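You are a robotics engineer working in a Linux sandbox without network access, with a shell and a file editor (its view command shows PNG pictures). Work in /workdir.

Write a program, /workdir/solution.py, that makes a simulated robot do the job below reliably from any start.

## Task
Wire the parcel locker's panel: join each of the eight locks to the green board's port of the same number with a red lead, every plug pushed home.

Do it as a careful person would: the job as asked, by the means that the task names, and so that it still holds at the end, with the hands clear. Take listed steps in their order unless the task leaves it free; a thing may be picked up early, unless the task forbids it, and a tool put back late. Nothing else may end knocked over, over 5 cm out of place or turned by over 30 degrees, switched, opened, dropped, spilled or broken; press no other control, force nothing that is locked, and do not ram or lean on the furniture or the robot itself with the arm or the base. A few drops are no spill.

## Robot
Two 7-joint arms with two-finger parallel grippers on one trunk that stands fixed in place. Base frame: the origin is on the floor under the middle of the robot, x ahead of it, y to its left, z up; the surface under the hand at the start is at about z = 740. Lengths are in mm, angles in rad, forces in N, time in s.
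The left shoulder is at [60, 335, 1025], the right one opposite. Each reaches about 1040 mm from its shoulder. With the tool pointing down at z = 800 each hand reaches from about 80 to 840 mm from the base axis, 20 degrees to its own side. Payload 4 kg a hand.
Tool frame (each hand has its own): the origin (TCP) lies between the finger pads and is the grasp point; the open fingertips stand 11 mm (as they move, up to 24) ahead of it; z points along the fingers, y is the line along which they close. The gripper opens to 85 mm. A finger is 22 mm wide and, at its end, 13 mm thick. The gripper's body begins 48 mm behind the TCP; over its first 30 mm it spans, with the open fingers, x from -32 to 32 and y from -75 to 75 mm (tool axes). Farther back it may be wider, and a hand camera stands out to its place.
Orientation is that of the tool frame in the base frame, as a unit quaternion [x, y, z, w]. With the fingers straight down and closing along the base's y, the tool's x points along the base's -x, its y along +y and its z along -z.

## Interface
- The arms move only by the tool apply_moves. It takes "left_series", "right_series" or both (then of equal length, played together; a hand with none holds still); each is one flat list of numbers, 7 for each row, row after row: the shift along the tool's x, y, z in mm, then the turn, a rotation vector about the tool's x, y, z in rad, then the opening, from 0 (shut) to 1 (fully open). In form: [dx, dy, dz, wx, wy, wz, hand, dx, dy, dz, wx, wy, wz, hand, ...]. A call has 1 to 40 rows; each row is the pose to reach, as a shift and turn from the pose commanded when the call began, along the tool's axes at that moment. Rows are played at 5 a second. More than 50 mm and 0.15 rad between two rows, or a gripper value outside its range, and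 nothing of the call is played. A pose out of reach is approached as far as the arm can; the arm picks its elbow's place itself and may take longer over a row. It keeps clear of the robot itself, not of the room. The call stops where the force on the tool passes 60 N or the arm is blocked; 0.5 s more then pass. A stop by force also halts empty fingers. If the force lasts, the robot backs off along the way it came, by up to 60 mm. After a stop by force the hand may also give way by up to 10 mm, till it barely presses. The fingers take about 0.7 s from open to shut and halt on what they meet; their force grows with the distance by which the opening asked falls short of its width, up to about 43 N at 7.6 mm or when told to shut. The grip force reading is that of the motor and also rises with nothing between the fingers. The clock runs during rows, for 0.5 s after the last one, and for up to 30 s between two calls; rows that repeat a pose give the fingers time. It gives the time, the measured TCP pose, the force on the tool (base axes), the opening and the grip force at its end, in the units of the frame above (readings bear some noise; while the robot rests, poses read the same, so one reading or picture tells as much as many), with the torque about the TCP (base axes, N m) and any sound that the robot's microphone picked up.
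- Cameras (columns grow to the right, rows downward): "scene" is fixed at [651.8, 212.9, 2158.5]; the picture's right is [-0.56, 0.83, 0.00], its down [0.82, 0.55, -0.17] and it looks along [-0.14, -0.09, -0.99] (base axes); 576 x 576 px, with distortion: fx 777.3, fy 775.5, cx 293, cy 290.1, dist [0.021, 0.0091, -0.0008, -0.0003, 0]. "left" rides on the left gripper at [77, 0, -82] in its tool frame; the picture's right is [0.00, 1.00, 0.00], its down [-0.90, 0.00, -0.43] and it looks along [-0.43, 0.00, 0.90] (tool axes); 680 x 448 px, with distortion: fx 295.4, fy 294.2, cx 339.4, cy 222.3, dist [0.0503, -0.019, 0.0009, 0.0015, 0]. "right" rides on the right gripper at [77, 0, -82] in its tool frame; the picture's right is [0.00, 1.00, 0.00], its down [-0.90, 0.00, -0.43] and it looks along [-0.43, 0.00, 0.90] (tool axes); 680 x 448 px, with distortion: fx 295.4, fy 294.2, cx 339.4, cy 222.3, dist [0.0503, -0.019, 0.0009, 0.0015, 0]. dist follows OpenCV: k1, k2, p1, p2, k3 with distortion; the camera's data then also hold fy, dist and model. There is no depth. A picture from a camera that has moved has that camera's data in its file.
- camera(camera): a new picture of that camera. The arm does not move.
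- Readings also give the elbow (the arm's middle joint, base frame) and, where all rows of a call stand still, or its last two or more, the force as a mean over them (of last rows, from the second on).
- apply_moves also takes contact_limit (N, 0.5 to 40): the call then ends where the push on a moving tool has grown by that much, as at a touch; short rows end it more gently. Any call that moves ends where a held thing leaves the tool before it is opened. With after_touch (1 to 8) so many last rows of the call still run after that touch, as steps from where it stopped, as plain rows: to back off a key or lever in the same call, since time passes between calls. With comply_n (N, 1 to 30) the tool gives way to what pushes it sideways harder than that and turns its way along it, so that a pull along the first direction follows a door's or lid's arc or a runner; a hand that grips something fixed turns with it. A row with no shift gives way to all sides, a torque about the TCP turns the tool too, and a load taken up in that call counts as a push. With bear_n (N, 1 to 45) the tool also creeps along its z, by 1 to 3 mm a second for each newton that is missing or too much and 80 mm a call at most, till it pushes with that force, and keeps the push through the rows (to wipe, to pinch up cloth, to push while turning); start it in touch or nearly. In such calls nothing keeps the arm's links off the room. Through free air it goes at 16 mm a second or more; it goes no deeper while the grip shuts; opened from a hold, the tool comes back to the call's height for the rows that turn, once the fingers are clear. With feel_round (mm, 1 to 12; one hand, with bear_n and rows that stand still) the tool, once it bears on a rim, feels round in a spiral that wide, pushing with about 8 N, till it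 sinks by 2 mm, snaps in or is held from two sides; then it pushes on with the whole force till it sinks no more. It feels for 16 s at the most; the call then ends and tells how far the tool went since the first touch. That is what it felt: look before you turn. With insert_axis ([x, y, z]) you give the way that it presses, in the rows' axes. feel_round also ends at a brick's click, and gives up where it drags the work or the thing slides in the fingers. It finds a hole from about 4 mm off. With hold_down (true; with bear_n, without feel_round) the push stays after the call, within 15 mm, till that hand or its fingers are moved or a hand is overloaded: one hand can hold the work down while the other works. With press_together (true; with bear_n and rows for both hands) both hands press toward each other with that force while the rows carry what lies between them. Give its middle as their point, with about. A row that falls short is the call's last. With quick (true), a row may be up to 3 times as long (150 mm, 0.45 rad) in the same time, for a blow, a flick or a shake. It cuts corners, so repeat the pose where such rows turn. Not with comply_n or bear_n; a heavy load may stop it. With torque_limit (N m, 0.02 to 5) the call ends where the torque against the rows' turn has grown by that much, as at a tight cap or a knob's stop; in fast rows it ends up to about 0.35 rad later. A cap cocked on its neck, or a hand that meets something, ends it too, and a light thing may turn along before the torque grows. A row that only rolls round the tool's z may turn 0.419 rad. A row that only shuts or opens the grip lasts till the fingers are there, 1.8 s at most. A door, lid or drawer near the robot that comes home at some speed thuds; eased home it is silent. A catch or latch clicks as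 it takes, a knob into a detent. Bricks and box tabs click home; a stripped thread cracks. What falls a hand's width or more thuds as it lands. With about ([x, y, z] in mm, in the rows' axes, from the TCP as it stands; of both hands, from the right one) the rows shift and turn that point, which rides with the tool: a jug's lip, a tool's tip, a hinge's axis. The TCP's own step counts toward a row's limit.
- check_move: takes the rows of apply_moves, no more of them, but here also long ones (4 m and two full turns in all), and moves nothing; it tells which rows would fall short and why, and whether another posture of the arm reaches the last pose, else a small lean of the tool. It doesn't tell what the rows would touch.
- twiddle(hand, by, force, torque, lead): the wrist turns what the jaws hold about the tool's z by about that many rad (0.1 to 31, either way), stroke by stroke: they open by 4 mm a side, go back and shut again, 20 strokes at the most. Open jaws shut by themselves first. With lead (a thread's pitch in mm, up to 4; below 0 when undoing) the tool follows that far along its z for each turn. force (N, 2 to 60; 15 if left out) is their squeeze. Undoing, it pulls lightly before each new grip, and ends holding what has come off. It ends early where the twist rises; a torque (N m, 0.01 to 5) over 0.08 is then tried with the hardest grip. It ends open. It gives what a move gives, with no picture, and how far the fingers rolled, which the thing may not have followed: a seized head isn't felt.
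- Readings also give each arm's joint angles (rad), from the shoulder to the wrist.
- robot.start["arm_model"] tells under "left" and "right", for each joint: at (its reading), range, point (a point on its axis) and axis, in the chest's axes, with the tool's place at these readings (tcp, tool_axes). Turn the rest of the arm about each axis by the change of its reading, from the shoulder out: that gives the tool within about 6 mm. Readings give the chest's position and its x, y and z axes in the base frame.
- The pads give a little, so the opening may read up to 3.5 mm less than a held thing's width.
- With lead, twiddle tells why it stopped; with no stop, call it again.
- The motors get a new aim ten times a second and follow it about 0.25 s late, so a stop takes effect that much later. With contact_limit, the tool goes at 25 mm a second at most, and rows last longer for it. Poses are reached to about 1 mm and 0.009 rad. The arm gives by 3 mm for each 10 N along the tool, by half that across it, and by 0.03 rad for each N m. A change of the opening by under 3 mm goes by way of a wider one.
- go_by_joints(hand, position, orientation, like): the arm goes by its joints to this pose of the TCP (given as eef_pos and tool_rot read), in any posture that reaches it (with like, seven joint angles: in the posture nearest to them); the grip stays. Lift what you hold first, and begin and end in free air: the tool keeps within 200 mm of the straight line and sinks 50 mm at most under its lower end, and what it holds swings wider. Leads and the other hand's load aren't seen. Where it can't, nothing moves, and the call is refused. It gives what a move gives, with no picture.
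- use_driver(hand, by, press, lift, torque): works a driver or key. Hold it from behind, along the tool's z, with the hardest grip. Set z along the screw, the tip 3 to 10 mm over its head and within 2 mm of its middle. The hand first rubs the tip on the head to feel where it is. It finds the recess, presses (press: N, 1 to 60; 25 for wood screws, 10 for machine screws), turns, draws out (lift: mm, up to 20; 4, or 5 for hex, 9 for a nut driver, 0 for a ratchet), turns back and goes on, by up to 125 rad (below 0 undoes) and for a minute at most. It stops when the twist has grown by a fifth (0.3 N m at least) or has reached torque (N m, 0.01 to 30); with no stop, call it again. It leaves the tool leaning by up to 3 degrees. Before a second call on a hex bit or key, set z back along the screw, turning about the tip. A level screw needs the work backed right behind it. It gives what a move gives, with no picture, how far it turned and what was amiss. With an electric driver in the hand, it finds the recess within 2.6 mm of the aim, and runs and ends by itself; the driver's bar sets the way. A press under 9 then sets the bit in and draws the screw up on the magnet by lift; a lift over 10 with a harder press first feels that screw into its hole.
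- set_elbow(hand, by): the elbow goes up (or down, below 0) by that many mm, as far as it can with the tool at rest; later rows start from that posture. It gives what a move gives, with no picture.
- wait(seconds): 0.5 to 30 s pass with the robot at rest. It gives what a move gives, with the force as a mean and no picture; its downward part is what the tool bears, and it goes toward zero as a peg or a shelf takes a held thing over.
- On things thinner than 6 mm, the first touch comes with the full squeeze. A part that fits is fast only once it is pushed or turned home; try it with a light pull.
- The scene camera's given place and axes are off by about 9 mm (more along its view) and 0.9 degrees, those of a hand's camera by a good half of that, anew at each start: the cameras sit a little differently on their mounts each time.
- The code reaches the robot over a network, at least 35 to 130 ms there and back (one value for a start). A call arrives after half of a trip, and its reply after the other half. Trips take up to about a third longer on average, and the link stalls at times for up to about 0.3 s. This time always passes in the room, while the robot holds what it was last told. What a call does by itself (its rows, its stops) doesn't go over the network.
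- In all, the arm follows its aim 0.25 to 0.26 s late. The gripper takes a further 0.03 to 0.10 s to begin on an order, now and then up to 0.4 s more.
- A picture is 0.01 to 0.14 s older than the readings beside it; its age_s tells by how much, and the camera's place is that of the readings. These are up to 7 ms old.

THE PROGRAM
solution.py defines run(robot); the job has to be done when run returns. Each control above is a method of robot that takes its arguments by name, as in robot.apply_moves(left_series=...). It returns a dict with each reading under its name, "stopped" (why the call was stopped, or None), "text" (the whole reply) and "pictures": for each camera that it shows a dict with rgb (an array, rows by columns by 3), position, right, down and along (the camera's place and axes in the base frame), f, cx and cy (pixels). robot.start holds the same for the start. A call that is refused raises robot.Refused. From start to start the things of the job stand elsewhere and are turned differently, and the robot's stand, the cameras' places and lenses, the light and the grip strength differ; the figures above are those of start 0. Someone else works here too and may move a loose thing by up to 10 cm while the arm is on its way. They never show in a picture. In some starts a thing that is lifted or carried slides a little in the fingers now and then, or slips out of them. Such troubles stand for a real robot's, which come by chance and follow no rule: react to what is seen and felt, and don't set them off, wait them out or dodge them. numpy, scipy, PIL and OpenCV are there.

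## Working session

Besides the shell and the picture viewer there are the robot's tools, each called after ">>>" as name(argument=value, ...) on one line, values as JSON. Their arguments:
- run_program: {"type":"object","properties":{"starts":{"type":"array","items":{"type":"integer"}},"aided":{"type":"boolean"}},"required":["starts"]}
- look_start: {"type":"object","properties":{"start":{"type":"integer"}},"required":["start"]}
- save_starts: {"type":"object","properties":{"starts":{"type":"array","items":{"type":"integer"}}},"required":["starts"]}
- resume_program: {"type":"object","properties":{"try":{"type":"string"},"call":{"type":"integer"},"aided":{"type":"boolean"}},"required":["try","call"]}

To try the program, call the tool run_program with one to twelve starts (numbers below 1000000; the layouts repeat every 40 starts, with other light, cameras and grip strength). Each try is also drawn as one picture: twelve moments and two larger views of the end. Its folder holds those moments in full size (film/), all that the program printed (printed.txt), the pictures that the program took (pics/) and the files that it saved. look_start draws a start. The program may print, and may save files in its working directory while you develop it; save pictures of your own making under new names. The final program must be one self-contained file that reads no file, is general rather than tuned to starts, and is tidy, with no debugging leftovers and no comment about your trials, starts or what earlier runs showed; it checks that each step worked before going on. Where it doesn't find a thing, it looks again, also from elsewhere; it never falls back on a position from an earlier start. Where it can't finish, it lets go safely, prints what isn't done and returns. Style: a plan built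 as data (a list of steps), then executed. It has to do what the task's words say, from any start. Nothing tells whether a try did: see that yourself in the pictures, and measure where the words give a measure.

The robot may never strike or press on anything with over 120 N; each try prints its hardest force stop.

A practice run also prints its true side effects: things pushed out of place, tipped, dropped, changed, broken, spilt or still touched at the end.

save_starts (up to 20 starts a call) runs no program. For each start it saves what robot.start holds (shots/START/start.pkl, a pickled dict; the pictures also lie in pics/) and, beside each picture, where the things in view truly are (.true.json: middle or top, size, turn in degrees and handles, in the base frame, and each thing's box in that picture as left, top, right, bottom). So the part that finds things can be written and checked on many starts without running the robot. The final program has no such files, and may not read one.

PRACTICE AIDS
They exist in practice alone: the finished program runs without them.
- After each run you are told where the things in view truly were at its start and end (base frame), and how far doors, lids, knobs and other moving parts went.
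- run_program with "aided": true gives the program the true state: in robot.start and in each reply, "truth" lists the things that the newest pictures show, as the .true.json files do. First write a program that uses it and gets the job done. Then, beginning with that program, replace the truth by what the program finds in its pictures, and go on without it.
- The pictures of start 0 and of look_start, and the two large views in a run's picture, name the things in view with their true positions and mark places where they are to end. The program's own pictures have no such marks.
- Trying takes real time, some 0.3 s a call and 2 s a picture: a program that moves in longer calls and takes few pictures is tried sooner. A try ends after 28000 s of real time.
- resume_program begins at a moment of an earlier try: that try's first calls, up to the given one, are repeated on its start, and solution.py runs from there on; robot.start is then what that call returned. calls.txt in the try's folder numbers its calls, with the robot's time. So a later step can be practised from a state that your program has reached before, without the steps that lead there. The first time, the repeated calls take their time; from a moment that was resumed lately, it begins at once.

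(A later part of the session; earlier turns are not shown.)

```bash
cd /workdir; cat src/i_job.py
```

```text
# ---------------------------------------------------------------- the job

# Camera places (x, y, z, yaw, tilt) of the left hand; the right hand's are mirrored.
SEARCH_VIEWS = [(330, 230, 1200, 0, 15), (420, 300, 1260, -15, 5)]
CALIBRATION_VIEWS = [(-190, 220, 200, 0, 18), (-125, 130, 200, 40, 10), (-140, 290, 200, -30, 10), (-110, 250, 215, 0, -3)]
# Camera places (x, left y, right y, z, tilt) of both hands, and how they are shifted for further looks.
SURVEY_VIEWS = [(-300, 330, -110, 300, -3), (-300, 110, -330, 300, -3), (-172, 110, -330, 230, 0), (-172, 330, -110, 230, 0)]
SURVEY_SHIFTS = [(0, 0, 0), (35, 45, -15), (-45, -45, 10), (60, -25, 50)]
CARRY_Z, HOVER_Z, CLEAR_Z = 62.0, 70.0, 125.0
MOST_ROUNDS = 60


class Trouble(Exception):
    """A step did not work; the message says what was noticed."""


class Job:
    """The steps that a plan can name."""

    def __init__(self, robot):
        self.arms = Arms(robot)
        self.scene, self.filled = None, set()
        self.history = History([], [], [])
        self.index = self.grasp = self.held = None
        self.shut = False

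    def execute(self, steps):
        for name, *arguments in steps:
            getattr(self, name)(*arguments)

    def go(self, waypoints, trouble, **options):
        stopped = self.arms.move({self.grasp.hand: waypoints}, **options)
        if stopped:
            raise Trouble(f"{trouble} ({stopped})")

    # -- looking

    def visit(self, place):
        """Takes both cameras to mirrored places and returns their pictures in the base frame."""
        arms, (x, y, z, yaw, tilt) = self.arms, place
        arms.move({hand: [arms.eye(hand, x, SIDE[hand] * y, z, SIDE[hand] * yaw, tilt)] for hand in HANDS})
        arms.rest()
        return [(hand, arms.look(hand, Frame())) for hand in HANDS]

    def straighten(self):
        """Brings the raised arms into the working posture; tells whether one of them had to move."""
        arms = self.arms
        return any([arms.unwind(hand, arms.eye(hand, -250, SIDE[hand] * 260, 380)) for hand in HANDS if arms.twisted(hand)])

    def find_bench(self):
        arms = self.arms
        for place in [None] + SEARCH_VIEWS:
            arms.frame = Frame()
            panel, score = find_panel([view for _, view in self.visit(place)] if place else
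                                      [View(arms.robot.start["pictures"][hand]) for hand in HANDS])
            if score > 0.45:
                arms.frame = panel
                self.straighten()
                found = calibrate([shot for place in CALIBRATION_VIEWS for shot in self.visit(place)], panel)
                if found:
                    arms.frame, arms.mount = found
                    return
        raise Trouble("the panel was not found")

    def survey(self, attempt=0):
        arms, views = self.arms, []
        dx, dy, dz = SURVEY_SHIFTS[attempt]
        for x, left, right, z, tilt in SURVEY_VIEWS:
            paths = {hand: [arms.eye(hand, x + dx, y + dy, z + dz, 0, tilt)] for hand, y in zip(HANDS, (left, right))}
            arms.move(paths)
            if not views and self.straighten():
                arms.move(paths)
            arms.rest()
            views += [add_shades(arms.look(hand)) for hand in HANDS]
        self.scene = Scene(views + (self.scene.views[:len(views)] if attempt else []), self.filled, self.scene)
        self.filled = set(self.scene.filled)

    # -- taking hold

    def approach(self, index, grasp):
        """Brings the shut fingers over the spot, and the other hand out of the way."""
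        self.index, self.grasp = index, grasp
        arms, hand, other = self.arms, grasp.hand, HANDS[grasp.hand == "left"]
        above, axes = grasp_pose(grasp, max(HOVER_Z, skim_of(grasp.spot) + 25))
        between = (arms.aim(hand)[0] + above) / 2 * [1, 1, 0] + 150 * Z
        stopped = arms.move({hand: [(between, tool_axes(grasp.yaw / 2, grasp.tilt / 2), 2.0), (above, axes, None)],
                             other: [arms.eye(other, -260, SIDE[other] * 370, 290)]})
        if stopped:
            raise Trouble(f"the hand did not get over the lead ({stopped})")

    def take_aim(self):
        """Checks from close by that the plug is still there, and finds its pose more exactly."""
        self.arms.rest()
        plug, close = self.scene.ends[self.index].plug, add_shades(self.arms.look(self.grasp.hand))
        seen = fit_plug([close], plug, hold=(0, 0, 200, 0, 200))
        if plug_score([close], seen) < 0.4 or np.linalg.norm(seen.middle - plug.middle) > 5:
            raise Trouble("the plug is not where it was seen")
        plug = fit_plug(showing(self.scene.views, plug.middle) + [close, close], plug)
        self.grasp = self.grasp._replace(spot=Spot(*plug, PLUG_RADIUS))

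    def lower(self, position, beyond):
        """Lets the hand down to a position, or `beyond` it, till it touches; returns the height that it got to."""
        self.arms.move({self.grasp.hand: [(position - beyond * Z, None, None)]}, step=4, contact_limit=5)
        return self.arms.pose(self.grasp.hand)[0][2]

    def grip(self):
        """Combs in to the spot, feels for the table beside it, with narrower fingers if need be, and shuts them."""
        arms, grasp, hand, spot = self.arms, self.grasp, self.grasp.hand, self.grasp.spot
        position, axes = grasp_pose(grasp)
        skim = grasp_pose(grasp, skim_of(spot))[0]
        above = (skim + grasp.entry) * [1, 1, 0] + arms.aim(hand)[0] * Z
        self.go([(above, axes, None), (skim + grasp.entry + 8 * Z, None, None)], "the way down is blocked", step=25)
        sag = 0.85 * (arms.aim(hand)[0] - arms.pose(hand)[0])
        self.go([(skim + sag + grasp.entry, None, None), (skim + sag, None, None)] + [(None, None, grasp.opening)] * 2,
                "the way to the lead is blocked", step=10)
        width = PLUG_WIDTH if spot.radius == PLUG_RADIUS else CABLE_WIDTH
        short = self.lower(position + sag, 8 * lying(spot)) - position[2]
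        if 1.8 < short < 8:
            arms.move({hand: [(None, None, width + 2.5)] * 3})
            short = self.lower(position + sag, 8 * lying(spot)) - position[2]
        if short > 5:
            raise Trouble("a finger landed on something")
        self.shut = True
        arms.move({hand: [(None, None, 0.0)] * 3})
        if abs(arms.opening(hand) - width) > 1.6:
            raise Trouble("the fingers did not get just what they went for")
        if spot.radius == PLUG_RADIUS:
            position, axes = arms.pose(hand)
            middle = spot.middle + Z * (PLUG_RADIUS - spot.middle[2]) * lying(spot)
            along = direction(grasp.yaw, pitch_of(spot) + 0.02 * (not lying(spot) and self.scene.ends[self.index].socket is None))
            self.held = Plug((middle - position) @ axes * [1, 0, 1], unit(along @ axes * [1, 0, 1]))

    def slide_out(self):
        """Leaves by the way that the fingers came, from under the hanging cables."""
        start = self.arms.aim(self.grasp.hand)[0] + 6 * Z
        if self.grasp.entry.any():
            self.arms.move({self.grasp.hand: [(start, None, None), (start + self.grasp.entry, None, None)]}, step=5, contact_limit=5)

    def lift(self):
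        """Raises the plug over the other leads and checks that none of them has come up with it."""
        arms, hand = self.arms, self.grasp.hand
        start, axes = arms.aim(hand)
        raised = start + Z * max(0.0, CARRY_Z - (start + axes @ self.held.middle)[2])
        self.go([(start + 12 * Z, None, None), (raised + X * min(0.0, -60 - start[0]), None, None)],
                "the plug could not be lifted", step=20)
        position, axes = arms.pose(hand)
        if crossed(arms.look(hand), Plug(position + axes @ self.held.middle, axes @ self.held.axis)):
            arms.move({hand: [(raised, None, None), (start + 25 * Z, None, None)]}, step=25)
            arms.move({hand: [(start - 8 * Z, None, None)]}, step=5, contact_limit=5)
            self.grasp = self.grasp._replace(spot=self.grasp.spot._replace(middle=start + axes @ self.held.middle))
            self.held = None
            raise Trouble("another cable lies over the plug")

    # -- working with the lead

    def insert(self, socket):
        arms, hand = self.arms, self.grasp.hand
        axes = tool_axes(0.0, np.arcsin(self.held.axis[2]))
        tip = self.held.middle + TIP * self.held.axis

        def at(x, z=SOCKET_Z):
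            return np.array([x, SOCKET_Y[socket], z]) - axes @ tip

        self.go([(at(-25, CARRY_Z), axes, None), (at(-12), None, None), (at(-4), None, None)],
                "the plug did not get to the socket", step=25)
        position, turned = arms.pose(hand)
        error = (position + turned @ tip - at(0) - axes @ tip) * [0, 1, 1]
        self.go([(at(-3) - error, None, None)], "the plug did not get to the socket")
        arms.heard = ""
        self.filled.add(socket)
        self.scene.homes.pop(socket, None)
        arms.move({hand: [(at(26) - error, None, None)]}, step=2, contact_limit=18)
        if "snap" not in arms.heard:
            self.go([(at(-3) - error, axes, None)], "the plug did not come out again", step=10)
            arms.move({hand: [(None, None, None)]}, bear_n=18, feel_round=6, insert_axis=axes[0].tolist())
        if "snap" not in arms.heard:
            self.go([(at(-20) - error, axes, None)], "the plug did not come out again", step=10)
            self.filled.remove(socket)
            raise Trouble("the plug did not snap home")
        arms.move({hand: [(arms.pose(hand)[0] - 0.5 * X, axes, None)]})
        self.scene.ends[self.index] = End(seated(socket), socket)

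    def press(self, socket):
        arms, hand = self.arms, self.grasp.hand
        self.history.pressed.append(socket)
        del self.scene.homes[socket]
        arms.move({hand: [(arms.aim(hand)[0] + 25 * X, None, None)]}, step=2, contact_limit=18)
        arms.move({hand: [(arms.pose(hand)[0] - 0.5 * X, None, None)]})

    def unplug(self, socket):
        self.go([(self.arms.aim(self.grasp.hand)[0] - 35 * X, None, None)], "the plug did not come out", step=4)
        self.filled.remove(socket)

    def draw(self, way, plug):
        """Draws the pinched cable over the table, and its plug after it."""
        arms, hand = self.arms, self.grasp.hand
        start = arms.aim(hand)[0] * [1, 1, 0] + grasp_pose(self.grasp, skim_of(self.grasp.spot))[0] * Z
        arms.move({hand: [(start, None, None), (start + way, None, None)]}, step=5,
                  contact_limit=max(2.0, 5.5 - np.linalg.norm(arms.force(hand))))
        self.history.spent.append(self.grasp.spot)
        self.history.drawn.append(self.scene.ends[self.index].plug.middle)
        self.scene.ends[self.index] = End(plug, None)

    def lay_down(self):
        """Lays the held plug on a free part of the table."""
        arms, hand = self.arms, self.grasp.hand
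        start, axes = arms.aim(hand)
        offset, axis = axes @ self.held.middle, axes @ self.held.axis
        berth = free_berth(self.scene, self.index, start + offset, heading_of(Plug(None, axis)))
        level = Z * max(start[2], CARRY_Z - offset[2])
        arms.move({hand: [(start * [1, 1, 0] + level, None, None), ((berth - offset) * [1, 1, 0] + level, None, None),
                          (berth - offset + 20 * Z, None, None)]}, step=25)
        arms.move({hand: [(arms.aim(hand)[0] * [1, 1, 0] + (berth - offset - 3 * Z) * Z, None, None)]}, step=5, contact_limit=5)
        self.scene.ends[self.index] = End(Plug(berth, axis), None)
        self.let_go()

    def let_go(self):
        """Opens the fingers just enough and goes up, giving way to a cable that clings to them."""
        arms, hand = self.arms, self.grasp.hand
        opening = max(22.0, arms.opening(hand) + 9 * self.shut)
        front = max(arms.aim(hand)[0][0], -50.0)
        self.shut, self.held = False, None
        arms.move({hand: [(None, None, min(opening, FULL_OPENING))] * 3})
        for guard in 4 * [{"contact_limit": 3}] + [{}]:
            position = arms.aim(hand)[0]
            if not arms.move({hand: [(position + Z * max(0.0, CLEAR_Z - position[2]), None, None)]}, step=5, **guard):
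                return
            aside = arms.aim(hand)[0] + 20 * unit(arms.force(hand) * [1, 1, 0] + X)
            arms.move({hand: [(np.minimum(aside, [front, np.inf, np.inf]), None, None)]}, step=10)

    def recover(self):
        self.history.spent.append(self.grasp.spot)
        if self.held and self.arms.opening(self.grasp.hand) > PLUG_WIDTH - 4:
            self.lay_down()
        else:
            self.let_go()

    # -- the whole job

    def undone(self):
        if self.scene is None:
            return list(LOCK_Y)
        return [n for n in LOCK_Y if not self.scene.wired(n)]

    def wire(self):
        """Plans and executes one plug's steps at a time, with a new survey after each, till all locks are wired."""
        attempt = 0
        for _ in range(MOST_ROUNDS):
            self.survey(attempt)
            steps = Planner(self.arms, self.scene, self.history).steps(attempt)
            if steps:
                attempt = 0
                try:
                    self.execute(steps)
                except Trouble:
                    self.recover()
            elif self.undone() and attempt + 1 < len(SURVEY_SHIFTS):
                attempt += 1
            else:
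                return

    def park(self):
        self.arms.move({hand: [self.arms.eye(hand, -280, SIDE[hand] * 280, 340)] for hand in HANDS})


PLAN = [("find_bench",), ("wire",), ("park",)]


def run(robot):
    job = Job(robot)
    try:
        job.execute(PLAN)
    except Trouble as trouble:
        print(f"Stopped: {trouble}.")
    print(f"Not wired: locks {job.undone()}." if job.undone() else "All eight locks are wired.")
```

```bash
cd /workdir; cat src/a_geom.py src/b_panel.py src/c_arms.py
```

```text
"""Wires the parcel locker's panel: one red lead from each lock to the port of the same number.

Lengths are in mm. Once the panel is found, places are given in the bench frame: its origin lies on the
table under the middle of the socket row, x points into the sockets, y to the left and z up.
"""
from collections import namedtuple
from functools import lru_cache
from itertools import combinations, product

import cv2
import numpy as np
from scipy import fft, ndimage, optimize
from scipy.spatial import cKDTree
from scipy.spatial.transform import Rotation

HANDS = ("left", "right")
SIDE = {"left": 1.0, "right": -1.0}
X, Y, Z = np.eye(3)
TABLE_Z = 740.0
FULL_OPENING = 85.0

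# The panel's face: where the sockets are along y, and their height over the table.
PORT_Y = {n: 119.0 - 34.0 * (n - 1) for n in range(1, 9)}
LOCK_Y = {1: 361.0, 2: 299.0, 3: 237.0, 4: 175.0, 5: -175.0, 6: -237.0, 7: -299.0, 8: -361.0}
SOCKET_Y = {**{("port", n): y for n, y in PORT_Y.items()}, **{("lock", n): y for n, y in LOCK_Y.items()}}
SOCKET_Z = 36.0
RING_RADIUS = 3.7

# A plug, along its axis from its middle: the cable's start, the body's ends and the pin's tip.
TAIL, BODY, TIP = -22.5, 14.0, 23.5
PLUG_RADIUS = 6.0

# Low and high corners of what the hand must not touch: the locks, their hasps, the diagram, the printer and the rack.
FURNITURE = np.array([[(0, -395, -50), (300, 395, 81)], [(12, -395, -50), (300, 395, 98)], [(125, -410, -50), (300, 410, 225)],
                      [(-198, 438, -50), (-74, 900, 79)], [(-228, -900, -50), (-52, -474, 85)]], float)


# ---------------------------------------------------------------- geometry

def unit(v):
    v = np.asarray(v, float)
    return v / np.linalg.norm(v, axis=-1, keepdims=True)


def wrap(angle):
    return (angle + np.pi) % (2 * np.pi) - np.pi


def direction(yaw, pitch=0.0):
    yaw, pitch = np.broadcast_arrays(yaw, pitch)
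    return np.stack([np.cos(yaw) * np.cos(pitch), np.sin(yaw) * np.cos(pitch), np.sin(pitch)], -1)


def tool_axes(yaw, tilt):
    """Fingers down and leaning by `tilt` towards the heading `yaw`, with the camera behind them."""
    return Rotation.from_euler("ZY", [yaw, -tilt]).as_matrix() @ np.diag([-1.0, 1.0, -1.0])


def box_corners(*spans):
    return np.stack(np.meshgrid(*spans), -1).reshape(-1, 3)


def furniture_gap(points):
    points = np.reshape(points, (-1, 1, 3))
    return np.maximum(FURNITURE[:, 0] - points, points - FURNITURE[:, 1]).max(-1).min()


class Frame:
    """An upright frame, by its origin and yaw in the base frame."""

    def __init__(self, x=0.0, y=0.0, z=0.0, yaw=0.0):
        self.values = np.array([x, y, z, yaw], float)
        self.origin, self.yaw = self.values[:3], float(yaw)
        self.axes = Rotation.from_euler("z", yaw).as_matrix()

    def to_base(self, x, y, z):
        return self.origin + np.stack(np.broadcast_arrays(x, y, z), -1) @ self.axes.T

    def shifted(self, x, y, yaw=0.0):
        return Frame(*self.to_base(x, y, 0.0), self.yaw + yaw)

    def local(self, position, axes):
        return (np.asarray(position, float) - self.origin) @ self.axes, self.axes.T @ axes


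class View:
    """An undistorted picture with its camera; `mount` corrects the camera's turn and place in its own axes."""

    def __init__(self, picture, mount=np.zeros(6), frame=Frame()):
        self.matrix = np.array([[picture["f"], 0, picture["cx"]],
                                [0, picture.get("fy", picture["f"]), picture["cy"]], [0, 0, 1]], float)
        raw = np.ascontiguousarray(picture["rgb"]).astype(np.float32)
        height, width = raw.shape[:2]
        x, y = cv2.initUndistortRectifyMap(self.matrix, np.array(picture.get("dist", np.zeros(5)), float), None,
                                           self.matrix, (width, height), cv2.CV_32FC1)
        self.rgb = np.maximum(cv2.remap(raw, x, y, cv2.INTER_CUBIC, borderMode=cv2.BORDER_REPLICATE), 0)
        self.clear = ((x > 1) & (x < width - 2) & (y > 1) & (y < height - 2)).astype(np.float32)
        u, _, vt = np.linalg.svd(np.array([picture["right"], picture["down"], picture["along"]], float).T)
        self.given = frame.local(picture["position"], u @ vt)
        self.set_mount(mount)

    def set_mount(self, mount):
        position, axes = self.given
        self.position, self.axes = position + axes @ mount[3:], axes @ Rotation.from_rotvec(mount[:3]).as_matrix()

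    def project(self, points):
        c = (np.asarray(points, float) - self.position) @ (self.axes @ self.matrix.T)
        return np.clip(c[..., :2] / np.maximum(c[..., 2:], 1e-3), -3000, 3000)

    def sample(self, points, image, cubic=False):
        """An image's values at a two-dimensional array of points; zero outside it."""
        pixels = self.project(points).astype(np.float32)
        return cv2.remap(image, pixels, None, cv2.INTER_CUBIC if cubic else cv2.INTER_LINEAR)

    def level(self, image, xs, ys, z):
        """An image as it falls on an even grid at the height z, rows along x and columns along y."""
        grid = np.array([[0, xs[1] - xs[0], xs[0]], [ys[1] - ys[0], 0, ys[0]], [0, 0, z]], float)
        grid[:, 2] -= self.position
        return cv2.warpPerspective(image, self.matrix @ self.axes.T @ grid, (len(ys), len(xs)),
                                   flags=cv2.INTER_LINEAR | cv2.WARP_INVERSE_MAP)

    def hide(self, corners):
        """Marks what a convex thing with these corners covers as not seen."""
        cv2.fillConvexPoly(self.clear, cv2.convexHull(self.project(corners).round().astype(np.int32)), 0)

    def hide_fingers(self, position, axes, opening):
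        half, tip = opening / 2, finger_length(opening)
        for side in (-1, 1):
            for spans in (((-12, 12), (half - 1.5, half + 11), (tip - 42, tip + 0.5)),
                          ((-20, 20), (half - 3, half + 34), (-62, tip - 42))):
                self.hide(position + (box_corners(*spans) * [1, side, 1]) @ axes.T)
        self.hide(position + box_corners((-32, 32), (-75, 75), (-62, -55)) @ axes.T)


def finger_length(opening):
    """How far the fingertips stand ahead of the grasp point."""
    return float(np.interp(opening, [0, 13, 30, 50, 70, 85], [24.3, 24.3, 23.3, 21.0, 16.3, 11.0]))


# ---------------------------------------------------------------- finding the panel

def face_pattern(y, z):
    """Rough brightness and greenness of the panel's face at a grid of places."""
    grey, green = np.full(y.shape, 0.15, np.float32), np.zeros(y.shape, np.float32)

    def box(middle, half, low, high):
        return (abs(y - middle) < half) & (z - SOCKET_Z > low) & (z - SOCKET_Z < high)

    board = box(0, 139, -27, 42)
    grey[board], green[board] = 0.25, 1.0
    for middle in PORT_Y.values():
        grey[box(middle, 5, 14, 29)], green[box(middle, 5, 14, 29)] = 0.6, 0.4
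    for middle in LOCK_Y.values():
        grey[box(middle, 26.5, -27, 44)] = 0.6
        grey[box(middle, 22, 14, 40)] = 0.9
    for middle in SOCKET_Y.values():
        grey[box(middle, 9, -9, 9)], green[box(middle, 9, -9, 9)] = 0.15, 0.1
    return np.dstack([grey, green])


def face_channels(view):
    rgb = cv2.GaussianBlur(view.rgb, (0, 0), 0.8)
    green = (rgb[..., 1] - rgb[..., 0]) / (rgb[..., 1] + rgb[..., 0] + 25)
    return np.dstack([np.log(rgb.mean(2) / 100 + 0.2), green, view.clear]).astype(np.float32)


def slide_pattern(view, channels, panel, pattern, step, reach):
    """Correlation of the picture with the face's pattern, for shifts up to `reach` along the panel."""
    y = -388 - reach + step * np.arange(pattern.shape[1] + 2 * int(reach / step))
    values = view.sample(panel.to_base(0.0, *np.meshgrid(y, np.arange(12, 78, step))), channels)
    seen = (values[..., 2] > 0.99).astype(np.float32)
    ones = np.ones(pattern.shape[:2], np.float32)
    size = fft.next_fast_len(len(y), True)

    def total(a, b):
        spectrum = (fft.rfft(a, size) * np.conj(fft.rfft(b, size))).sum(0)
        return fft.irfft(spectrum, size)[:a.shape[1] - b.shape[1] + 1].astype(float)

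    count = np.maximum(total(seen, ones), 1.0)
    score = 0.0
    for c in range(2):
        a, b = values[..., c] * seen, pattern[..., c]
        sum_a, sum_b = total(a, ones), total(seen, b)
        spread = (total(a * a, ones) - sum_a ** 2 / count) * (total(seen, b * b) - sum_b ** 2 / count)
        score = score + 0.5 * (total(a, b) - sum_a * sum_b / count) / np.sqrt(np.maximum(spread, 1.0))
    return score * np.minimum(1.0, count / (0.35 * ones.size))


def search_panel(views, around, depths, yaws, step, reach):
    """The best-fitting panel among those shifted and turned from `around`, with its score."""
    pattern = face_pattern(*np.meshgrid(np.arange(-388, 388, step), np.arange(12, 78, step)))
    pattern = cv2.GaussianBlur(pattern, (0, 0), 0.7)
    channels = [face_channels(view) for view in views]
    best = (around, -1.0)
    for yaw in yaws:
        for depth in depths:
            panel = around.shifted(depth, 0.0, yaw)
            score = np.mean([slide_pattern(v, c, panel, pattern, step, reach) for v, c in zip(views, channels)], 0)
            if score.max() > best[1]:
                best = (panel.shifted(0.0, score.argmax() * step - reach), score.max())
    return best


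def find_panel(views):
    """The bench frame, searched over the whole table ahead, and how well the panel's face fits there."""
    ahead = Frame(650.0, 0.0, TABLE_Z)
    panel, _ = search_panel(views, ahead, np.arange(-240, 241, 12), np.radians(np.arange(-18, 19, 2)), 6.0, 300)
    return search_panel(views, panel, np.arange(-12, 13, 3), np.radians(np.arange(-2, 2.1, 0.5)), 3.0, 15)


def find_ring(view, image, panel, y, reach):
    """Pixel of the bright ring of the socket near y, or None. A wide search also asks for its dark square."""
    step, half = 0.25, (12.0 if reach > 4 else 6.0)
    dy, dz = np.meshgrid(*2 * [np.arange(-half, half + step / 2, step)])
    model = np.exp(-0.5 * ((np.hypot(dy, dz) - RING_RADIUS) / 0.7) ** 2) + 0.6 * (np.maximum(abs(dy), abs(dz)) > 9)
    dy, dz = np.meshgrid(*2 * [np.arange(-half - reach, half + reach + step / 2, step)])
    points = panel.to_base(0.0, y + dy, SOCKET_Z + dz)
    if view.sample(points[::8, ::8], view.clear).min() < 0.99:
        return None
    score = cv2.matchTemplate(view.sample(points, image, cubic=True), model.astype(np.float32), cv2.TM_CCOEFF_NORMED)
    row, col = np.unravel_index(np.argmax(score), score.shape)
    if score[row, col] < 0.55 or not (0 < row < len(score) - 1 and 0 < col < len(score) - 1):
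        return None

    def peak(a, b, c):
        return 0.5 * (a - c) / (a - 2 * b + c)

    dy = (col + peak(*score[row, col - 1:col + 2])) * step - reach
    dz = (row + peak(*score[row - 1:row + 2, col])) * step - reach
    return view.project(panel.to_base(0.0, y + dy, SOCKET_Z + dz))


def find_rings(view, panel, reach):
    """[(y, pixel)] of the sockets that the picture shows large enough."""
    image, found = np.log(view.rgb[..., 1] + 15), []
    for y in SOCKET_Y.values():
        corners = view.project(panel.to_base(0.0, y + np.array([0, 1, 0]), SOCKET_Z + np.array([0, 0, 1])))
        if np.linalg.svd(corners[1:] - corners[0])[1].min() > 0.6:
            pixel = find_ring(view, image, panel, y, reach)
            if pixel is not None:
                found.append((y, pixel))
    return found


def fit_mounts(sightings, panel):
    """Panel, both cameras' mounts and the median miss, from rings seen at many turns: [(hand, view, rings)]."""
    def unpack(x):
        return Frame(*x[:4]), {"left": x[4:10], "right": x[10:16]}

    def misses(x):
        model, mounts = unpack(x)
        out = []
        for hand, view, rings in sightings:
            view.set_mount(mounts[hand])
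            sockets = model.to_base(0.0, [y for y, _ in rings], SOCKET_Z)
            out.append((view.project(sockets) - [pixel for _, pixel in rings]).ravel())
        return np.concatenate(out)

    weak = np.tile([5.0] * 3 + [0.01] * 3, 2)
    fit = optimize.least_squares(lambda x: np.r_[misses(x), x[4:] * weak, 0.3 * (x[2] - TABLE_Z)],
                                 np.r_[panel.values, np.zeros(12)],
                                 loss="soft_l1", f_scale=0.3, x_scale=np.r_[1, 1, 1, 0.005, 0.025 / weak])
    return (*unpack(fit.x), float(np.median(abs(misses(fit.x)))))


def calibrate(shots, panel):
    """The exact bench frame and the cameras' mounts from [(hand, view)], or None if these don't settle them."""
    for reach in (10.0, 5.0, 2.0):
        sightings = []
        for hand, view in shots:
            near = search_panel([view], panel, np.arange(-21, 22, 3), [0.0], 3.0, 15)[0] if reach > 5 else panel
            rings = find_rings(view, near, reach)
            if rings:
                sightings.append((hand, view, rings))
        if not sightings:
            return None
        panel, mounts, miss = fit_mounts(sightings, panel)
        for hand, view in shots:
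            view.set_mount(mounts[hand])
    enough = all(sum(len(rings) > 1 for h, _, rings in sightings if h == hand) >= 3 for hand in HANDS)
    return (panel, mounts) if enough and miss < 0.35 else None


# ---------------------------------------------------------------- moving

SHOULDER = np.array([60.0, 335.0, 1025.0])
UPPER_ARM, FOREARM, WRIST_TO_TCP = 421.0, 314.0, 310.0
# The posture for the work, with the elbow up and the wrist turned over, so that the hand can roll far both ways.
POSTURE = np.array([-0.3, 0.6, -0.8, 1.7, -2.5, -1.0, -0.6])
POSTURE_PLAY = np.array([1.4, 0.8, 0.9, 1.2, 1.0, 0.9, 1.5])


class Arms:
    """Absolute moves of both hands, in `frame`, on top of the robot's relative rows."""

    def __init__(self, robot):
        self.robot, self.reply = robot, robot.start
        self.frame = Frame()
        self.heard = ""
        self.commanded = {hand: self.reading(hand) for hand in HANDS}
        self.grip = {hand: min(self.opening(hand), FULL_OPENING) for hand in HANDS}
        self.mount = {hand: np.zeros(6) for hand in HANDS}
        self.lens = {hand: (robot.start["pictures"][hand]["position"] - position) @ axes
                     for hand, (position, axes) in self.commanded.items()}

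    def reading(self, hand):
        return (np.array(self.reply[hand + "_eef_pos"], float),
                Rotation.from_quat(self.reply[hand + "_tool_rot"]).as_matrix())

    def pose(self, hand):
        return self.frame.local(*self.reading(hand))

    def aim(self, hand):
        return self.frame.local(*self.commanded[hand])

    def opening(self, hand):
        return float(self.reply[hand + "_opening"])

    def force(self, hand):
        return np.array(self.reply[hand + "_wrist_force"], float) @ self.frame.axes

    def listen(self, reply):
        self.heard += " " + str(reply.get("heard") or "")
        return reply

    def rest(self):
        """Lets the arms come to a standstill, so that a picture agrees with the pose that is given for it."""
        self.reply = self.listen(self.robot.wait(seconds=0.6))

    def look(self, hand, frame=None):
        frame = frame or self.frame
        view = View(self.listen(self.robot.camera(camera=hand))["pictures"][hand], self.mount[hand], frame)
        view.hide_fingers(*frame.local(*self.reading(hand)), self.opening(hand))
        return view

    def eye(self, hand, x, y, z, yaw=0.0, tilt=0.0):
        """The waypoint that puts the open hand's camera at a place; the angles are in degrees."""
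        axes = tool_axes(np.radians(yaw), np.radians(tilt))
        return np.array([x, y, z], float) - axes @ self.lens[hand], axes, FULL_OPENING

    def strain(self, hand, position, axes):
        """Zero for an easy pose; grows as the arm nears its full stretch or fold, or its wrist nears a limit."""
        tool = self.frame.axes @ axes[:, 2]
        span = self.frame.to_base(*position) - WRIST_TO_TCP * tool - SHOULDER * [1, SIDE[hand], 1]
        length = np.linalg.norm(span)
        bend = np.arccos(np.clip((length ** 2 + FOREARM ** 2 - UPPER_ARM ** 2) / (2 * length * FOREARM), -1, 1))
        forearm = direction(np.arctan2(span[1], span[0]), np.arcsin(span[2] / length) - bend)
        wrist = np.arccos(np.clip(forearm @ tool, -1, 1)) * (1 if tool[:2] @ unit(span[:2]) < np.hypot(*forearm[:2]) else -1)
        roll = SIDE[hand] * (np.arctan2(-axes[1, 0], -axes[0, 0]) + self.frame.yaw - np.arctan2(span[1], span[0]))
        excess = np.array([(length - 690) / 15, (280 - length) / 12, (0.35 - wrist) / 0.1, (roll - 2.3) / 0.15, (-2.9 - roll) / 0.15])
        return float(np.sum(excess.clip(0) ** 2))

    def samples(self, hand, waypoints, step):
        """Poses and openings, one a row, through waypoints (position, axes, opening); None keeps a value."""
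        (position, axes), grip = self.commanded[hand], self.grip[hand]
        out = []
        for to_position, to_axes, to_grip in waypoints:
            to_position = position if to_position is None else self.frame.to_base(*to_position)
            to_axes = axes if to_axes is None else self.frame.axes @ to_axes
            grip = grip if to_grip is None else to_grip
            turn = Rotation.from_matrix(axes.T @ to_axes).as_rotvec()
            count = int(np.ceil(max(np.linalg.norm(to_position - position) / step,
                                    np.linalg.norm(turn) / min(0.13, step / 200), 1e-3)))
            for k in np.arange(1, count + 1) / count:
                out.append((position + k * (to_position - position),
                            axes @ Rotation.from_rotvec(k * turn).as_matrix(), grip))
            position, axes = to_position, to_axes
        return out

    def move(self, paths, step=45.0, **options):
        """Plays {hand: waypoints}; returns why the robot stopped early, or None."""
        samples = {hand: self.samples(hand, waypoints, step) for hand, waypoints in paths.items()}
        length = max(len(s) for s in samples.values())
        samples = {hand: s + s[-1:] * (length - len(s)) for hand, s in samples.items()}
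        for first in range(0, length, 40):
            series = {}
            for hand, poses in samples.items():
                position, axes = self.commanded[hand]
                rows = [[*axes.T @ (p - position), *Rotation.from_matrix(axes.T @ a).as_rotvec(), g / FULL_OPENING]
                        for p, a, g in poses[first:first + 40]]
                series[hand + "_series"] = [float(x) for x in np.ravel(rows)]
            self.reply = self.listen(self.robot.apply_moves(**series, **options))
            stopped = self.reply["stopped"] or ("out of reach" if "out of reach" in self.reply["text"] else None)
            for hand, poses in samples.items():
                position, axes, self.grip[hand] = poses[first:first + 40][-1]
                at, turned = self.reading(hand)
                if np.linalg.norm(at - position) > 15 or Rotation.from_matrix(axes.T @ turned).magnitude() > 0.08:
                    stopped = stopped or "fell short"
                self.commanded[hand] = (position, axes)
            if stopped or "bear_n" in options:
                self.commanded.update({hand: self.reading(hand) for hand in samples})
                return stopped
        return None

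    def unwind(self, hand, waypoint):
        """Goes to a waypoint in free air by the joints, into the working posture."""
        position, axes, _ = waypoint
        try:
            self.reply = self.listen(self.robot.go_by_joints(
                hand=hand, position=self.frame.to_base(*position).tolist(),
                orientation=Rotation.from_matrix(self.frame.axes @ axes).as_quat().tolist(), like=POSTURE.tolist()))
        except self.robot.Refused:
            return False
        self.commanded[hand] = self.reading(hand)
        return True

    def twisted(self, hand):
        return bool(np.any(abs(self.reply[hand + "_joint angles"] - POSTURE) > POSTURE_PLAY))
```

```bash
cd /workdir; cat src/f_scene.py src/g_grasp.py
```

```text
# ---------------------------------------------------------------- what lies on the bench

End = namedtuple("End", "plug socket")
Lead = namedtuple("Lead", "ends course cost margin")
UNTRACED, UNPAIRED, MEMORY, CERTAIN = 60.0, 37.0, 14.0, 6.0


class Clutter(namedtuple("Clutter", "place radius give end arc")):
    """Balls that stand for plugs and cables: how far each may be pushed, whose it is and how far behind its tail."""

    def where(self, mask):
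        return Clutter(*(column[mask] for column in self))

    def near(self, point, reach):
        return self.where(np.linalg.norm(self.place[:, :2] - point[:2], axis=1) < reach)


def seating(views, socket):
    """How far from home a plug stands in this socket, and how clearly its cable is seen to begin there."""
    outs, sides = np.arange(-9.0, 17.0, 0.5), np.arange(-5.0, 5.1)
    tail = seated(socket).middle + TAIL * X
    total = np.zeros((len(sides), len(outs), 3))
    for view in views:
        ray = unit(tail - view.position)
        rim = CABLE_RADIUS * ray[0] / np.hypot(*ray[1:])
        shades = view.sample(tail + (rim - outs)[:, None] * X + sides[:, None, None] * Y, view.shades)
        total += np.minimum(shades / [0.7, 1, 1], 1) * (300 / np.linalg.norm(tail - view.position)) ** 2
    edge = np.correlate((total[..., 0] / (total[..., 2] + 0.05)).max(0), np.sign(np.arange(-7, 8)) / 7, "valid")
    return np.average(outs[7:-7], weights=np.exp(40 * edge)), edge.max()


def right_way_round(space, plug):
    """The plug, turned end for end if its cable clearly leaves it on the other side."""
    turned = Plug(plug.middle, -plug.axis)
    ahead, behind = (follow(space, p, strides=7, width=60)[-1].cost[0] for p in (plug, turned))
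    return turned if behind < ahead - 4 else plug


def change(a, b):
    """Grows from 0 to 1 with the way that a plug would have gone from pose a to pose b."""
    way = np.linalg.norm(a.middle - b.middle) + 15 * np.linalg.norm(a.axis - b.axis)
    return min(1.0, np.log1p((way / 6) ** 2) / 6)


def hook(first, second):
    """The first point's index on the first course from which it winds round the second, over and under; or None."""
    def cross(a, b):
        return a[..., 0] * b[..., 1] - a[..., 1] * b[..., 0]

    a, b, gap = np.diff(first, axis=0)[:, None], np.diff(second, axis=0), second[:-1] - first[:-1, None]
    area = cross(a, b) + 1e-9
    s, t = cross(gap, b) / area, cross(gap, a) / area
    rise = gap[..., 2] + t * b[:, 2] - s * a[..., 2]
    windings = ((s >= 0) & (s < 1) & (t >= 0) & (t < 1)) * np.sign(area) * np.clip(rise / 3, -1, 1)
    total = windings.sum()
    return int(np.argmax((windings * total > 0).any(1))) if abs(total) > 1.3 else None


class Scene:
    """The plugs, loose or in sockets, and which two of them belong to one lead."""

    def __init__(self, views, filled, earlier):
        self.views = views
        self.seats = {socket: seating(views, socket) for socket in SOCKET_Y}
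        filled = {socket for socket, (out, clarity) in self.seats.items()
                  if (clarity > 0.2 if socket in filled else clarity > 0.45 and out < 4)}
        loose = []
        for plug in find_plugs(views, filled):
            entered = {s for s in SOCKET_Y if np.linalg.norm((plug.middle - seated(s).middle) * [0.6, 1, 1]) < 7}
            filled |= entered
            loose += [] if entered else [plug]
        self.filled = filled
        self.homes = {s: (earlier.homes if earlier else {}).get(s, self.seats[s][0]) for s in filled}
        self.ends = [End(seated(socket), socket) for socket in SOCKET_Y if socket in filled]
        space = RedSpace(views, [end.plug for end in self.ends] + loose)
        self.ends += [End(right_way_round(space, plug), None) for plug in loose]
        self.pair_ends(space, earlier)
        self.clutter = self.gather()

    def pair_ends(self, space, earlier):
        """Finds the leads and their courses; one that is hard to follow is followed again, allowing for kinks."""
        ways = [follow(space, end.plug) for end in self.ends]
        traced, joined = np.full((len(ways), len(ways)), UNTRACED), {}
        for i, j in combinations(range(len(ways)), 2):
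            cost, joined[i, j] = join(ways[i], ways[j])
            traced[i, j] = traced[j, i] = min(cost, UNTRACED)
        pairs, self.regret = match(self.recall(traced, earlier) if earlier else traced + self.as_coiled(), UNPAIRED)
        self.leads, self.courses = [], [trace_back(way, HALF_WAY + 1, 0) for way in ways]
        for i, j in pairs:
            course = joined[i, j] if traced[i, j] < UNTRACED else None
            if traced[i, j] > UNTRACED / 2:
                cost, kinked = join(*(follow(space, self.ends[k].plug, width=700, limber=1.7) for k in (i, j)))
                course = kinked if cost < min(traced[i, j], UNPAIRED) else course
            self.leads.append(Lead((i, j), course, traced[i, j], np.delete(self.regret[i], [i, j]).min(initial=UNTRACED)))
            if course is not None:
                self.courses[i], self.courses[j] = course, course[::-1]

    def as_coiled(self):
        """Costs that favour pairs which lie side by side, as the ends of an unused lead do."""
        middles, axes = (np.reshape([end.plug[k] for end in self.ends], (-1, 3)) for k in range(2))
        gaps = middles[:, None] - middles
        along = (gaps * (axes[:, None] + axes)).sum(-1) / 2
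        return np.minimum(5.0, ((np.linalg.norm(gaps, axis=-1) - 47) / 25) ** 2 + (along / 15) ** 2)

    def recall(self, traced, earlier):
        """The costs, eased for the earlier pairs as far as their plugs can be told again; a surely wired lock stays so."""
        costs = traced.copy()
        for number in filter(earlier.wired, LOCK_Y):
            i, j = self.at(("lock", number)), self.at(("port", number))
            if None not in (i, j) and earlier.lead_of(earlier.at(("lock", number))).margin > 2 * CERTAIN:
                costs[i, j] = costs[j, i] = -UNTRACED
        moved = 0.5 * MEMORY * np.reshape([[change(a.plug, b.plug) for b in earlier.ends] for a in self.ends],
                                          (len(self.ends), len(earlier.ends)))
        before = np.minimum(0.4 * earlier.regret, MEMORY)
        half = (moved[:, :, None] + before).min(1, initial=MEMORY)
        return costs + (half[:, None] + moved).min(-1, initial=MEMORY)

    def gather(self):
        body, cable = np.array([21.0, 16, 9, 5, 0, -5, -9, -16, -20]), np.arange(0, CABLE_LENGTH / 2, 2.5)
        radius = np.r_[np.where(abs(body) < BODY, PLUG_RADIUS + 0.3, 3.0), np.full(len(cable), CABLE_RADIUS)]
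        arc = np.r_[TAIL - body, cable]
        parts = [np.empty((0, 7))]
        for i, ((middle, axis), socket) in enumerate(self.ends):
            steps = STRIDE * np.arange(len(self.courses[i]))
            place = np.vstack([middle + body[:, None] * axis,
                               np.transpose([np.interp(cable, steps, column) for column in self.courses[i].T])])
            give = np.clip(6 + 0.5 * arc, 2, 40) if socket else np.full(len(arc), 40.0 if self.anchor(i) else 60.0)
            parts.append(np.c_[place, radius, give, np.full(len(arc), i), arc])
        table = np.vstack(parts)
        return Clutter(table[:, :3], *table[:, 3:].T)

    def at(self, socket):
        return next((i for i, end in enumerate(self.ends) if end.socket == socket), None)

    def lead_of(self, index):
        return next((lead for lead in self.leads if index in lead.ends), None)

    def partner(self, index):
        lead = self.lead_of(index)
        return None if lead is None else sum(lead.ends) - index

    def anchor(self, index):
        """The socket that holds the other end of this plug's lead, if any does."""
        other = self.partner(index)
        return None if other is None else self.ends[other].socket

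    def hooks(self, index):
        """The places on this plug's course, as indices, where its cable is hooked round another lead."""
        found = (hook(self.courses[index], lead.course) for lead in self.leads if index not in lead.ends and lead.course is not None)
        return [k for k in found if k is not None]

    def wired(self, number):
        lock = self.at(("lock", number))
        return lock is not None and self.anchor(lock) == ("port", number)

    def slipped(self, socket, farthest_home):
        """Whether the plug stands farther out than it did when it had just been pushed in."""
        return self.seats[socket][0] > min(self.homes[socket], farthest_home) + 0.85


# ---------------------------------------------------------------- choosing a grasp

# What the fingers close on: a plug, or a piece of its cable.
Spot = namedtuple("Spot", "middle axis radius")
# The shut fingers come down `entry` away from the spot and slide there over it, which combs hanging cables aside.
# They then open by `opening`, `shift` along the spot and `side` across it. `risk` is the clutter's share of `cost`.
Grasp = namedtuple("Grasp", "cost risk spot hand yaw tilt shift side opening entry")
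FINGER_HALF_WIDTH, FINGER_THICKNESS = 11.0, 13.0
# What the opening reads on a plug and on a cable.
PLUG_WIDTH, CABLE_WIDTH = 13.0, 3.0
GRIP_SHIFT, SKIM_Z = -5.0, 14.5


@lru_cache(None)
def hand_points(opening):
    """Points on the outside of the gripper, its camera and the wrist, in the tool frame."""
    half, tip = opening / 2, finger_length(opening)
    rings = [(11, half + 13, tip), (12, half + 17, tip - 20), (20, half + 26, tip - 45), (20, 58, -38),
             (22, 70, -50), (32, 45, -52), (32, 72, -70), (45, 45, -85), (55, 55, -190)]
    return np.vstack([box_corners([-x, 0, x], [-y, 0, y], [z]) for x, y, z in rings] + [box_corners([60, 95], [-22, 22], [-75])])


def furniture_cost(position, axes, opening):
    return max(0.0, (5 - furniture_gap(position + hand_points(opening) @ axes.T)) / 2) ** 2


def heading_of(thing):
    return float(np.arctan2(thing.axis[1], thing.axis[0]))


def lying(spot):
    return spot.middle[2] < spot.radius + 2.5


def pitch_of(spot):
    return 0.0 if lying(spot) or spot.radius < PLUG_RADIUS else float(np.arcsin(spot.axis[2]))


def floor_of(spot):
    """How low the fingertips go beside the spot."""
    return 0.0 if lying(spot) else max(0.0, spot.middle[2] - PLUG_RADIUS)


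def skim_of(spot):
    """How low the shut fingertips can pass over the spot."""
    return max(SKIM_Z, spot.middle[2] + spot.radius + 1.5 + BODY * abs(spot.axis[2]))


def grasp_pose(grasp, floor=None):
    """The tool's pose with the fingertips on both sides of the spot and their lower edge at the height `floor`."""
    spot, axes = grasp.spot, tool_axes(grasp.yaw, grasp.tilt)
    tips = spot.middle + grasp.shift * spot.axis + grasp.side * axes[:, 1]
    tips[2] = (floor_of(spot) if floor is None else floor) + FINGER_HALF_WIDTH * abs(np.sin(grasp.tilt))
    return tips - finger_length(PLUG_WIDTH) * axes[:, 2], axes


def seen_from(places, yaws, clutter):
    """How far the clutter lies ahead of each place and to its left."""
    offsets = clutter.place[:, :2] - places[..., None, :2]
    cos, sin = np.cos(yaws)[..., None], np.sin(yaws)[..., None]
    return offsets[..., 0] * cos + offsets[..., 1] * sin, offsets[..., 1] * cos - offsets[..., 0] * sin


def finger_risk(spot, clutter, own, tips, yaw, openings):
    """Risk that open fingers, let down at each of `tips`, land on something or get more than the spot."""
    ahead, left = seen_from(tips, yaw, clutter)
    radius, height, half = clutter.radius, clutter.place[:, 2], openings[:, None] / 2
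    along, across = abs(ahead) - FINGER_HALF_WIDTH - radius, abs(left)
    gap = np.maximum(along, np.maximum(half - across, across - half - FINGER_THICKNESS) - radius)
    raised = height > spot.middle[2] + 3
    landing = np.where(radius > 2.5, 7.0, np.where(raised, 5.5, 4.0)) * np.clip((3.0 - gap) / 3.0, 0, 1.5) ** 2
    pinching = np.where(radius > 2.5, 25.0, 12.0) * np.clip((2.0 - along) / 3.0, 0, 1) * (across < half + radius)
    on_nose = 10.0 * raised * (across < 6) * (ahead > 0) * (ahead < TIP + 8) * (spot.radius == PLUG_RADIUS)
    counts = height + radius > floor_of(spot) - 1
    return (landing * counts).max(-1, initial=0) + (np.maximum(pinching, on_nose) * counts * ~own).max(-1, initial=0)


def spread_risk(spot, clutter, tips, yaw, openings):
    """Risk in how far the open fingers, which widen towards the hand, push the hanging clutter aside."""
    ahead, left = seen_from(tips, yaw, clutter)
    top = clutter.place[:, 2] + clutter.radius - floor_of(spot)
    up = top - 2 - 0.17 * ahead
    push = clutter.radius + np.minimum(np.interp(up, [20, 39], [12, 20]) - abs(ahead + 0.18 * top),
                                       np.interp(up, [0, 20, 33, 39], [13, 17, 22, 36]) + openings[:, None] / 2 - abs(left))
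    return (1.5 * (push.clip(0) / clutter.give) ** 2).max(-1, initial=0)


def push_risk(clutter, starts, stops, yaw):
    """Risk in how far shut fingers push the clutter as they slide from each start to its stop."""
    enter, leave = 0.0, 1.0
    for first, last, half in zip(seen_from(starts, yaw, clutter), seen_from(stops, yaw, clutter), (12.0, 18.0)):
        travel = np.where(abs(first - last) < 1e-6, 1e-6, first - last)
        a, b = (first - half - clutter.radius) / travel, (first + half + clutter.radius) / travel
        enter, leave = np.maximum(enter, np.minimum(a, b)), np.minimum(leave, np.maximum(a, b))
    push = (1 - enter) * np.linalg.norm(stops - starts, axis=-1)[..., None] + 6
    return ((enter < leave) * 2.0 * (push / clutter.give) ** 2).max(-1, initial=0)


def comb_entry(spot, clutter, tips, yaw):
    """(risk, entry) of the best place near `tips` to let the shut fingers down between the hanging cables."""
    entries = box_corners(*2 * [np.arange(-48.0, 49, 6)], [0])
    ahead, left = seen_from(tips + entries, yaw, clutter)
    gap = np.maximum(abs(ahead) - FINGER_HALF_WIDTH, abs(left) - FINGER_THICKNESS - 2)
    if spot.radius == PLUG_RADIUS:
        gap = np.minimum(gap, np.maximum(abs(ahead - BODY) - BODY - 1, abs(left) - PLUG_RADIUS))
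    landing = 14.0 * (np.clip((5.0 - gap + clutter.radius) / 6.0, 0, 1) ** 2).max(-1, initial=0)
    length = np.linalg.norm(entries, axis=1)
    risks = (landing + push_risk(clutter, tips + entries, tips, yaw) + 0.02 * length + 0.3 * (length > 0)
             + 20 * (tips[0] + entries[:, 0] > max(-36.0, tips[0])))
    return risks.min(), entries[risks.argmin()]


def grips(spot, clutter, own):
    """The best way to put the fingers round the spot, for each of a few turns of the hand."""
    skim, close = skim_of(spot), np.linalg.norm(clutter.place[:, :2] - spot.middle[:2], axis=1)
    low = (close < 50) & (own | (clutter.place[:, 2] < skim + 4))
    in_reach, hanging = clutter.where(low), clutter.where((close < 110) & ~own & (clutter.place[:, 2] + clutter.radius > skim))
    if spot.radius == PLUG_RADIUS:
        shifts, sides, openings = box_corners([-10.0, -7.5, GRIP_SHIFT, -2.5], np.arange(-6.0, 7, 2), [18.0, 21, 25, 30, 36]).T
        turns, plain = [0, -12, 12, -24, 24], 0.06 * (shifts - GRIP_SHIFT) ** 2 + 0.08 * abs(sides) + 0.03 * abs(openings - 25)
    else:
        shifts, sides, openings = box_corners([0.0], np.arange(-4.0, 5, 2), [12.0, 16, 20]).T
        turns, plain = [0, 180], 0.08 * abs(sides) + 0.03 * abs(openings - 16)
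    found = []
    for turn in np.radians(turns):
        yaw = heading_of(spot) + turn
        tips = spot.middle + shifts[:, None] * spot.axis + sides[:, None] * direction(yaw + np.pi / 2)
        risks = finger_risk(spot, in_reach, own[low], tips, yaw, openings) + spread_risk(spot, hanging, tips, yaw, openings)
        k = (plain + risks).argmin()
        combing, entry = comb_entry(spot, hanging, tips[k], yaw)
        risk = risks[k] + combing + (pitch_of(spot) / 0.17) ** 2
        found.append(Grasp(risk + plain[k] + 12 * np.sin(turn) ** 2, risk, spot, None, yaw, None,
                           shifts[k], sides[k], openings[k], entry))
    return found


def plug_grips(scene, index):
    clutter = scene.clutter
    return grips(Spot(*scene.ends[index].plug, PLUG_RADIUS), clutter, (clutter.end == index) & (clutter.arc < 16))


def pose_cost(arms, hand, position, axes):
    return arms.strain(hand, position, axes) + max(0.0, (20 - SIDE[hand] * position[1]) / 90) ** 2


def choose_grasp(arms, options, socket=None):
    """The grip, hand and tilt that are easiest; if a socket is named, also for putting the plug in there."""
    best = None
    for grip in sorted(options, key=lambda g: g.cost):
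        for hand, tilt in product(HANDS, np.radians([6, 10, 15, 20])):
            cost = grip.cost + 25 * (tilt - 0.1) ** 2 + 0.2 * wrap(grip.yaw) ** 2
            if best and cost > best.cost:
                continue
            grasp = grip._replace(hand=hand, yaw=wrap(grip.yaw), tilt=tilt + np.clip(pitch_of(grip.spot), -0.3, 0.3))
            position, axes = grasp_pose(grasp)
            tight = max(furniture_cost(position + entry, axes, grip.opening) for entry in (0.0, grip.entry))
            cost += tight + pose_cost(arms, hand, position, axes)
            if socket:
                home = grasp_pose(grasp._replace(spot=Spot(*seated(socket), PLUG_RADIUS), yaw=0.0, tilt=tilt, side=0.0))
                cost += furniture_cost(*home, grip.opening) + pose_cost(arms, hand, *home)
            if best is None or cost < best.cost:
                best = grasp._replace(cost=cost, risk=grip.risk + tight)
    return best


def berth_risk(clutter, middles, yaws):
    """How hard a plug would be to take from each of these places on the table."""
    ahead, left = seen_from(middles, yaws, clutter)
    gap = np.maximum(abs(ahead - 3) - 22, abs(left) - 24) - clutter.radius
    weight = np.where(clutter.place[:, 2] > SKIM_Z + 6, 5.0, np.where(clutter.radius > 2.5, 14.0, 10.0))
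    astray = np.maximum.reduce([middles[..., 0] + 55, -265 - middles[..., 0], abs(middles[..., 1]) - 375]).clip(0)
    return ((weight * np.clip((8 - gap) / 20, 0, 1)).max(-1, initial=0) + (astray / 8) ** 2
            + 2 * np.clip(abs(wrap(yaws)) - 0.7, 0, 1.5))


def free_berth(scene, index, place, yaw):
    """A place on the table near `place` where this plug can lie free, within its cable's reach."""
    middles = place * [1, 1, 0] + box_corners(*2 * [np.arange(-130.0, 131, 10)], [PLUG_RADIUS])
    clutter = scene.clutter.where(scene.clutter.end != index).near(place, 230)
    risks = berth_risk(clutter, middles, np.full(len(middles), yaw)) + np.linalg.norm((middles - place)[:, :2], axis=1) / 40
    if scene.anchor(index):
        risks += (np.linalg.norm(middles - seated(scene.anchor(index)).middle, axis=1) - 270).clip(0)
    return middles[risks.argmin()]


def trail(chain, ways):
    """Where a chain's last two links come to lie when its first is drawn along each of these ways; a short one is stiff."""
    lengths = np.linalg.norm(np.diff(chain, axis=0), axis=1)
    links = np.repeat(chain[:, None], len(ways), 1)
    for share in np.linspace(0, 1, 13)[1:]:
        links[0] = chain[0] + share * ways
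        for k, length in enumerate(lengths):
            links[k + 1] = links[k] + length * unit(links[k + 1] - links[k] + 1e-9)
    stiff = np.interp(lengths[:-1].sum(), [50, 90], [1, 0])
    return stiff * (chain[-2:, None] + ways) + (1 - stiff) * links[-2:]


def choose_pull(arms, scene, index, penalty, least):
    """(cost, grasp, way, plug) of the best way to pinch this plug's cable and draw the plug to a freer place."""
    plug, course, clutter = scene.ends[index].plug, scene.courses[index], scene.clutter
    others = clutter.where(clutter.end != index).near(plug.middle, 170)
    options = []
    for k in range(1, 21, 2):
        spot = Spot(course[k], unit(course[k - 1] - course[k + 1]), CABLE_RADIUS)
        own = (clutter.end == index) & (abs(clutter.arc - k * STRIDE) < 28) & (clutter.arc >= 0)
        grasp = choose_grasp(arms, grips(spot, clutter, own))
        turns, lengths, _ = box_corners(np.radians(np.arange(-90, 91, 30)), np.linspace(least, 125, 4), [0]).T
        ways = lengths[:, None] * direction(heading_of(spot) + np.pi + turns)
        start = spot.middle + grasp.entry
        stops = start + ways
        tails, tips = trail(np.vstack([course[k::-1], plug.middle + TIP * plug.axis]) * [1, 1, 0], grasp.entry + ways)
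        middles, axes = (tails + tips) / 2 + PLUG_RADIUS * Z, unit(tips - tails)
        tall = clutter.where((clutter.end != index) & (clutter.place[:, 2] + clutter.radius > SKIM_Z)).near(start, 160)
        astray = np.maximum.reduce([stops[:, 0] + 75, -325 - stops[:, 0], abs(stops[:, 1]) - 365]).clip(0)
        costs = (grasp.cost + penalty(spot) + 0.12 * k + lengths / 100 + 0.6 * turns ** 2 + (astray / 6) ** 2
                 + push_risk(tall, start, stops, grasp.yaw) + berth_risk(others, middles, np.arctan2(axes[:, 1], axes[:, 0]))
                 + 8 * np.clip(1 - np.linalg.norm(middles - plug.middle, axis=1) / 25, 0, 1))
        if scene.anchor(index):
            slack = CABLE_LENGTH - k * STRIDE - 30
            costs += (np.linalg.norm(stops - seated(scene.anchor(index)).middle, axis=1) - slack).clip(0)
        n = costs.argmin()
        options.append((costs[n], grasp, ways[n], Plug(middles[n], axes[n])))
    return min(options, key=lambda option: option[0])
```

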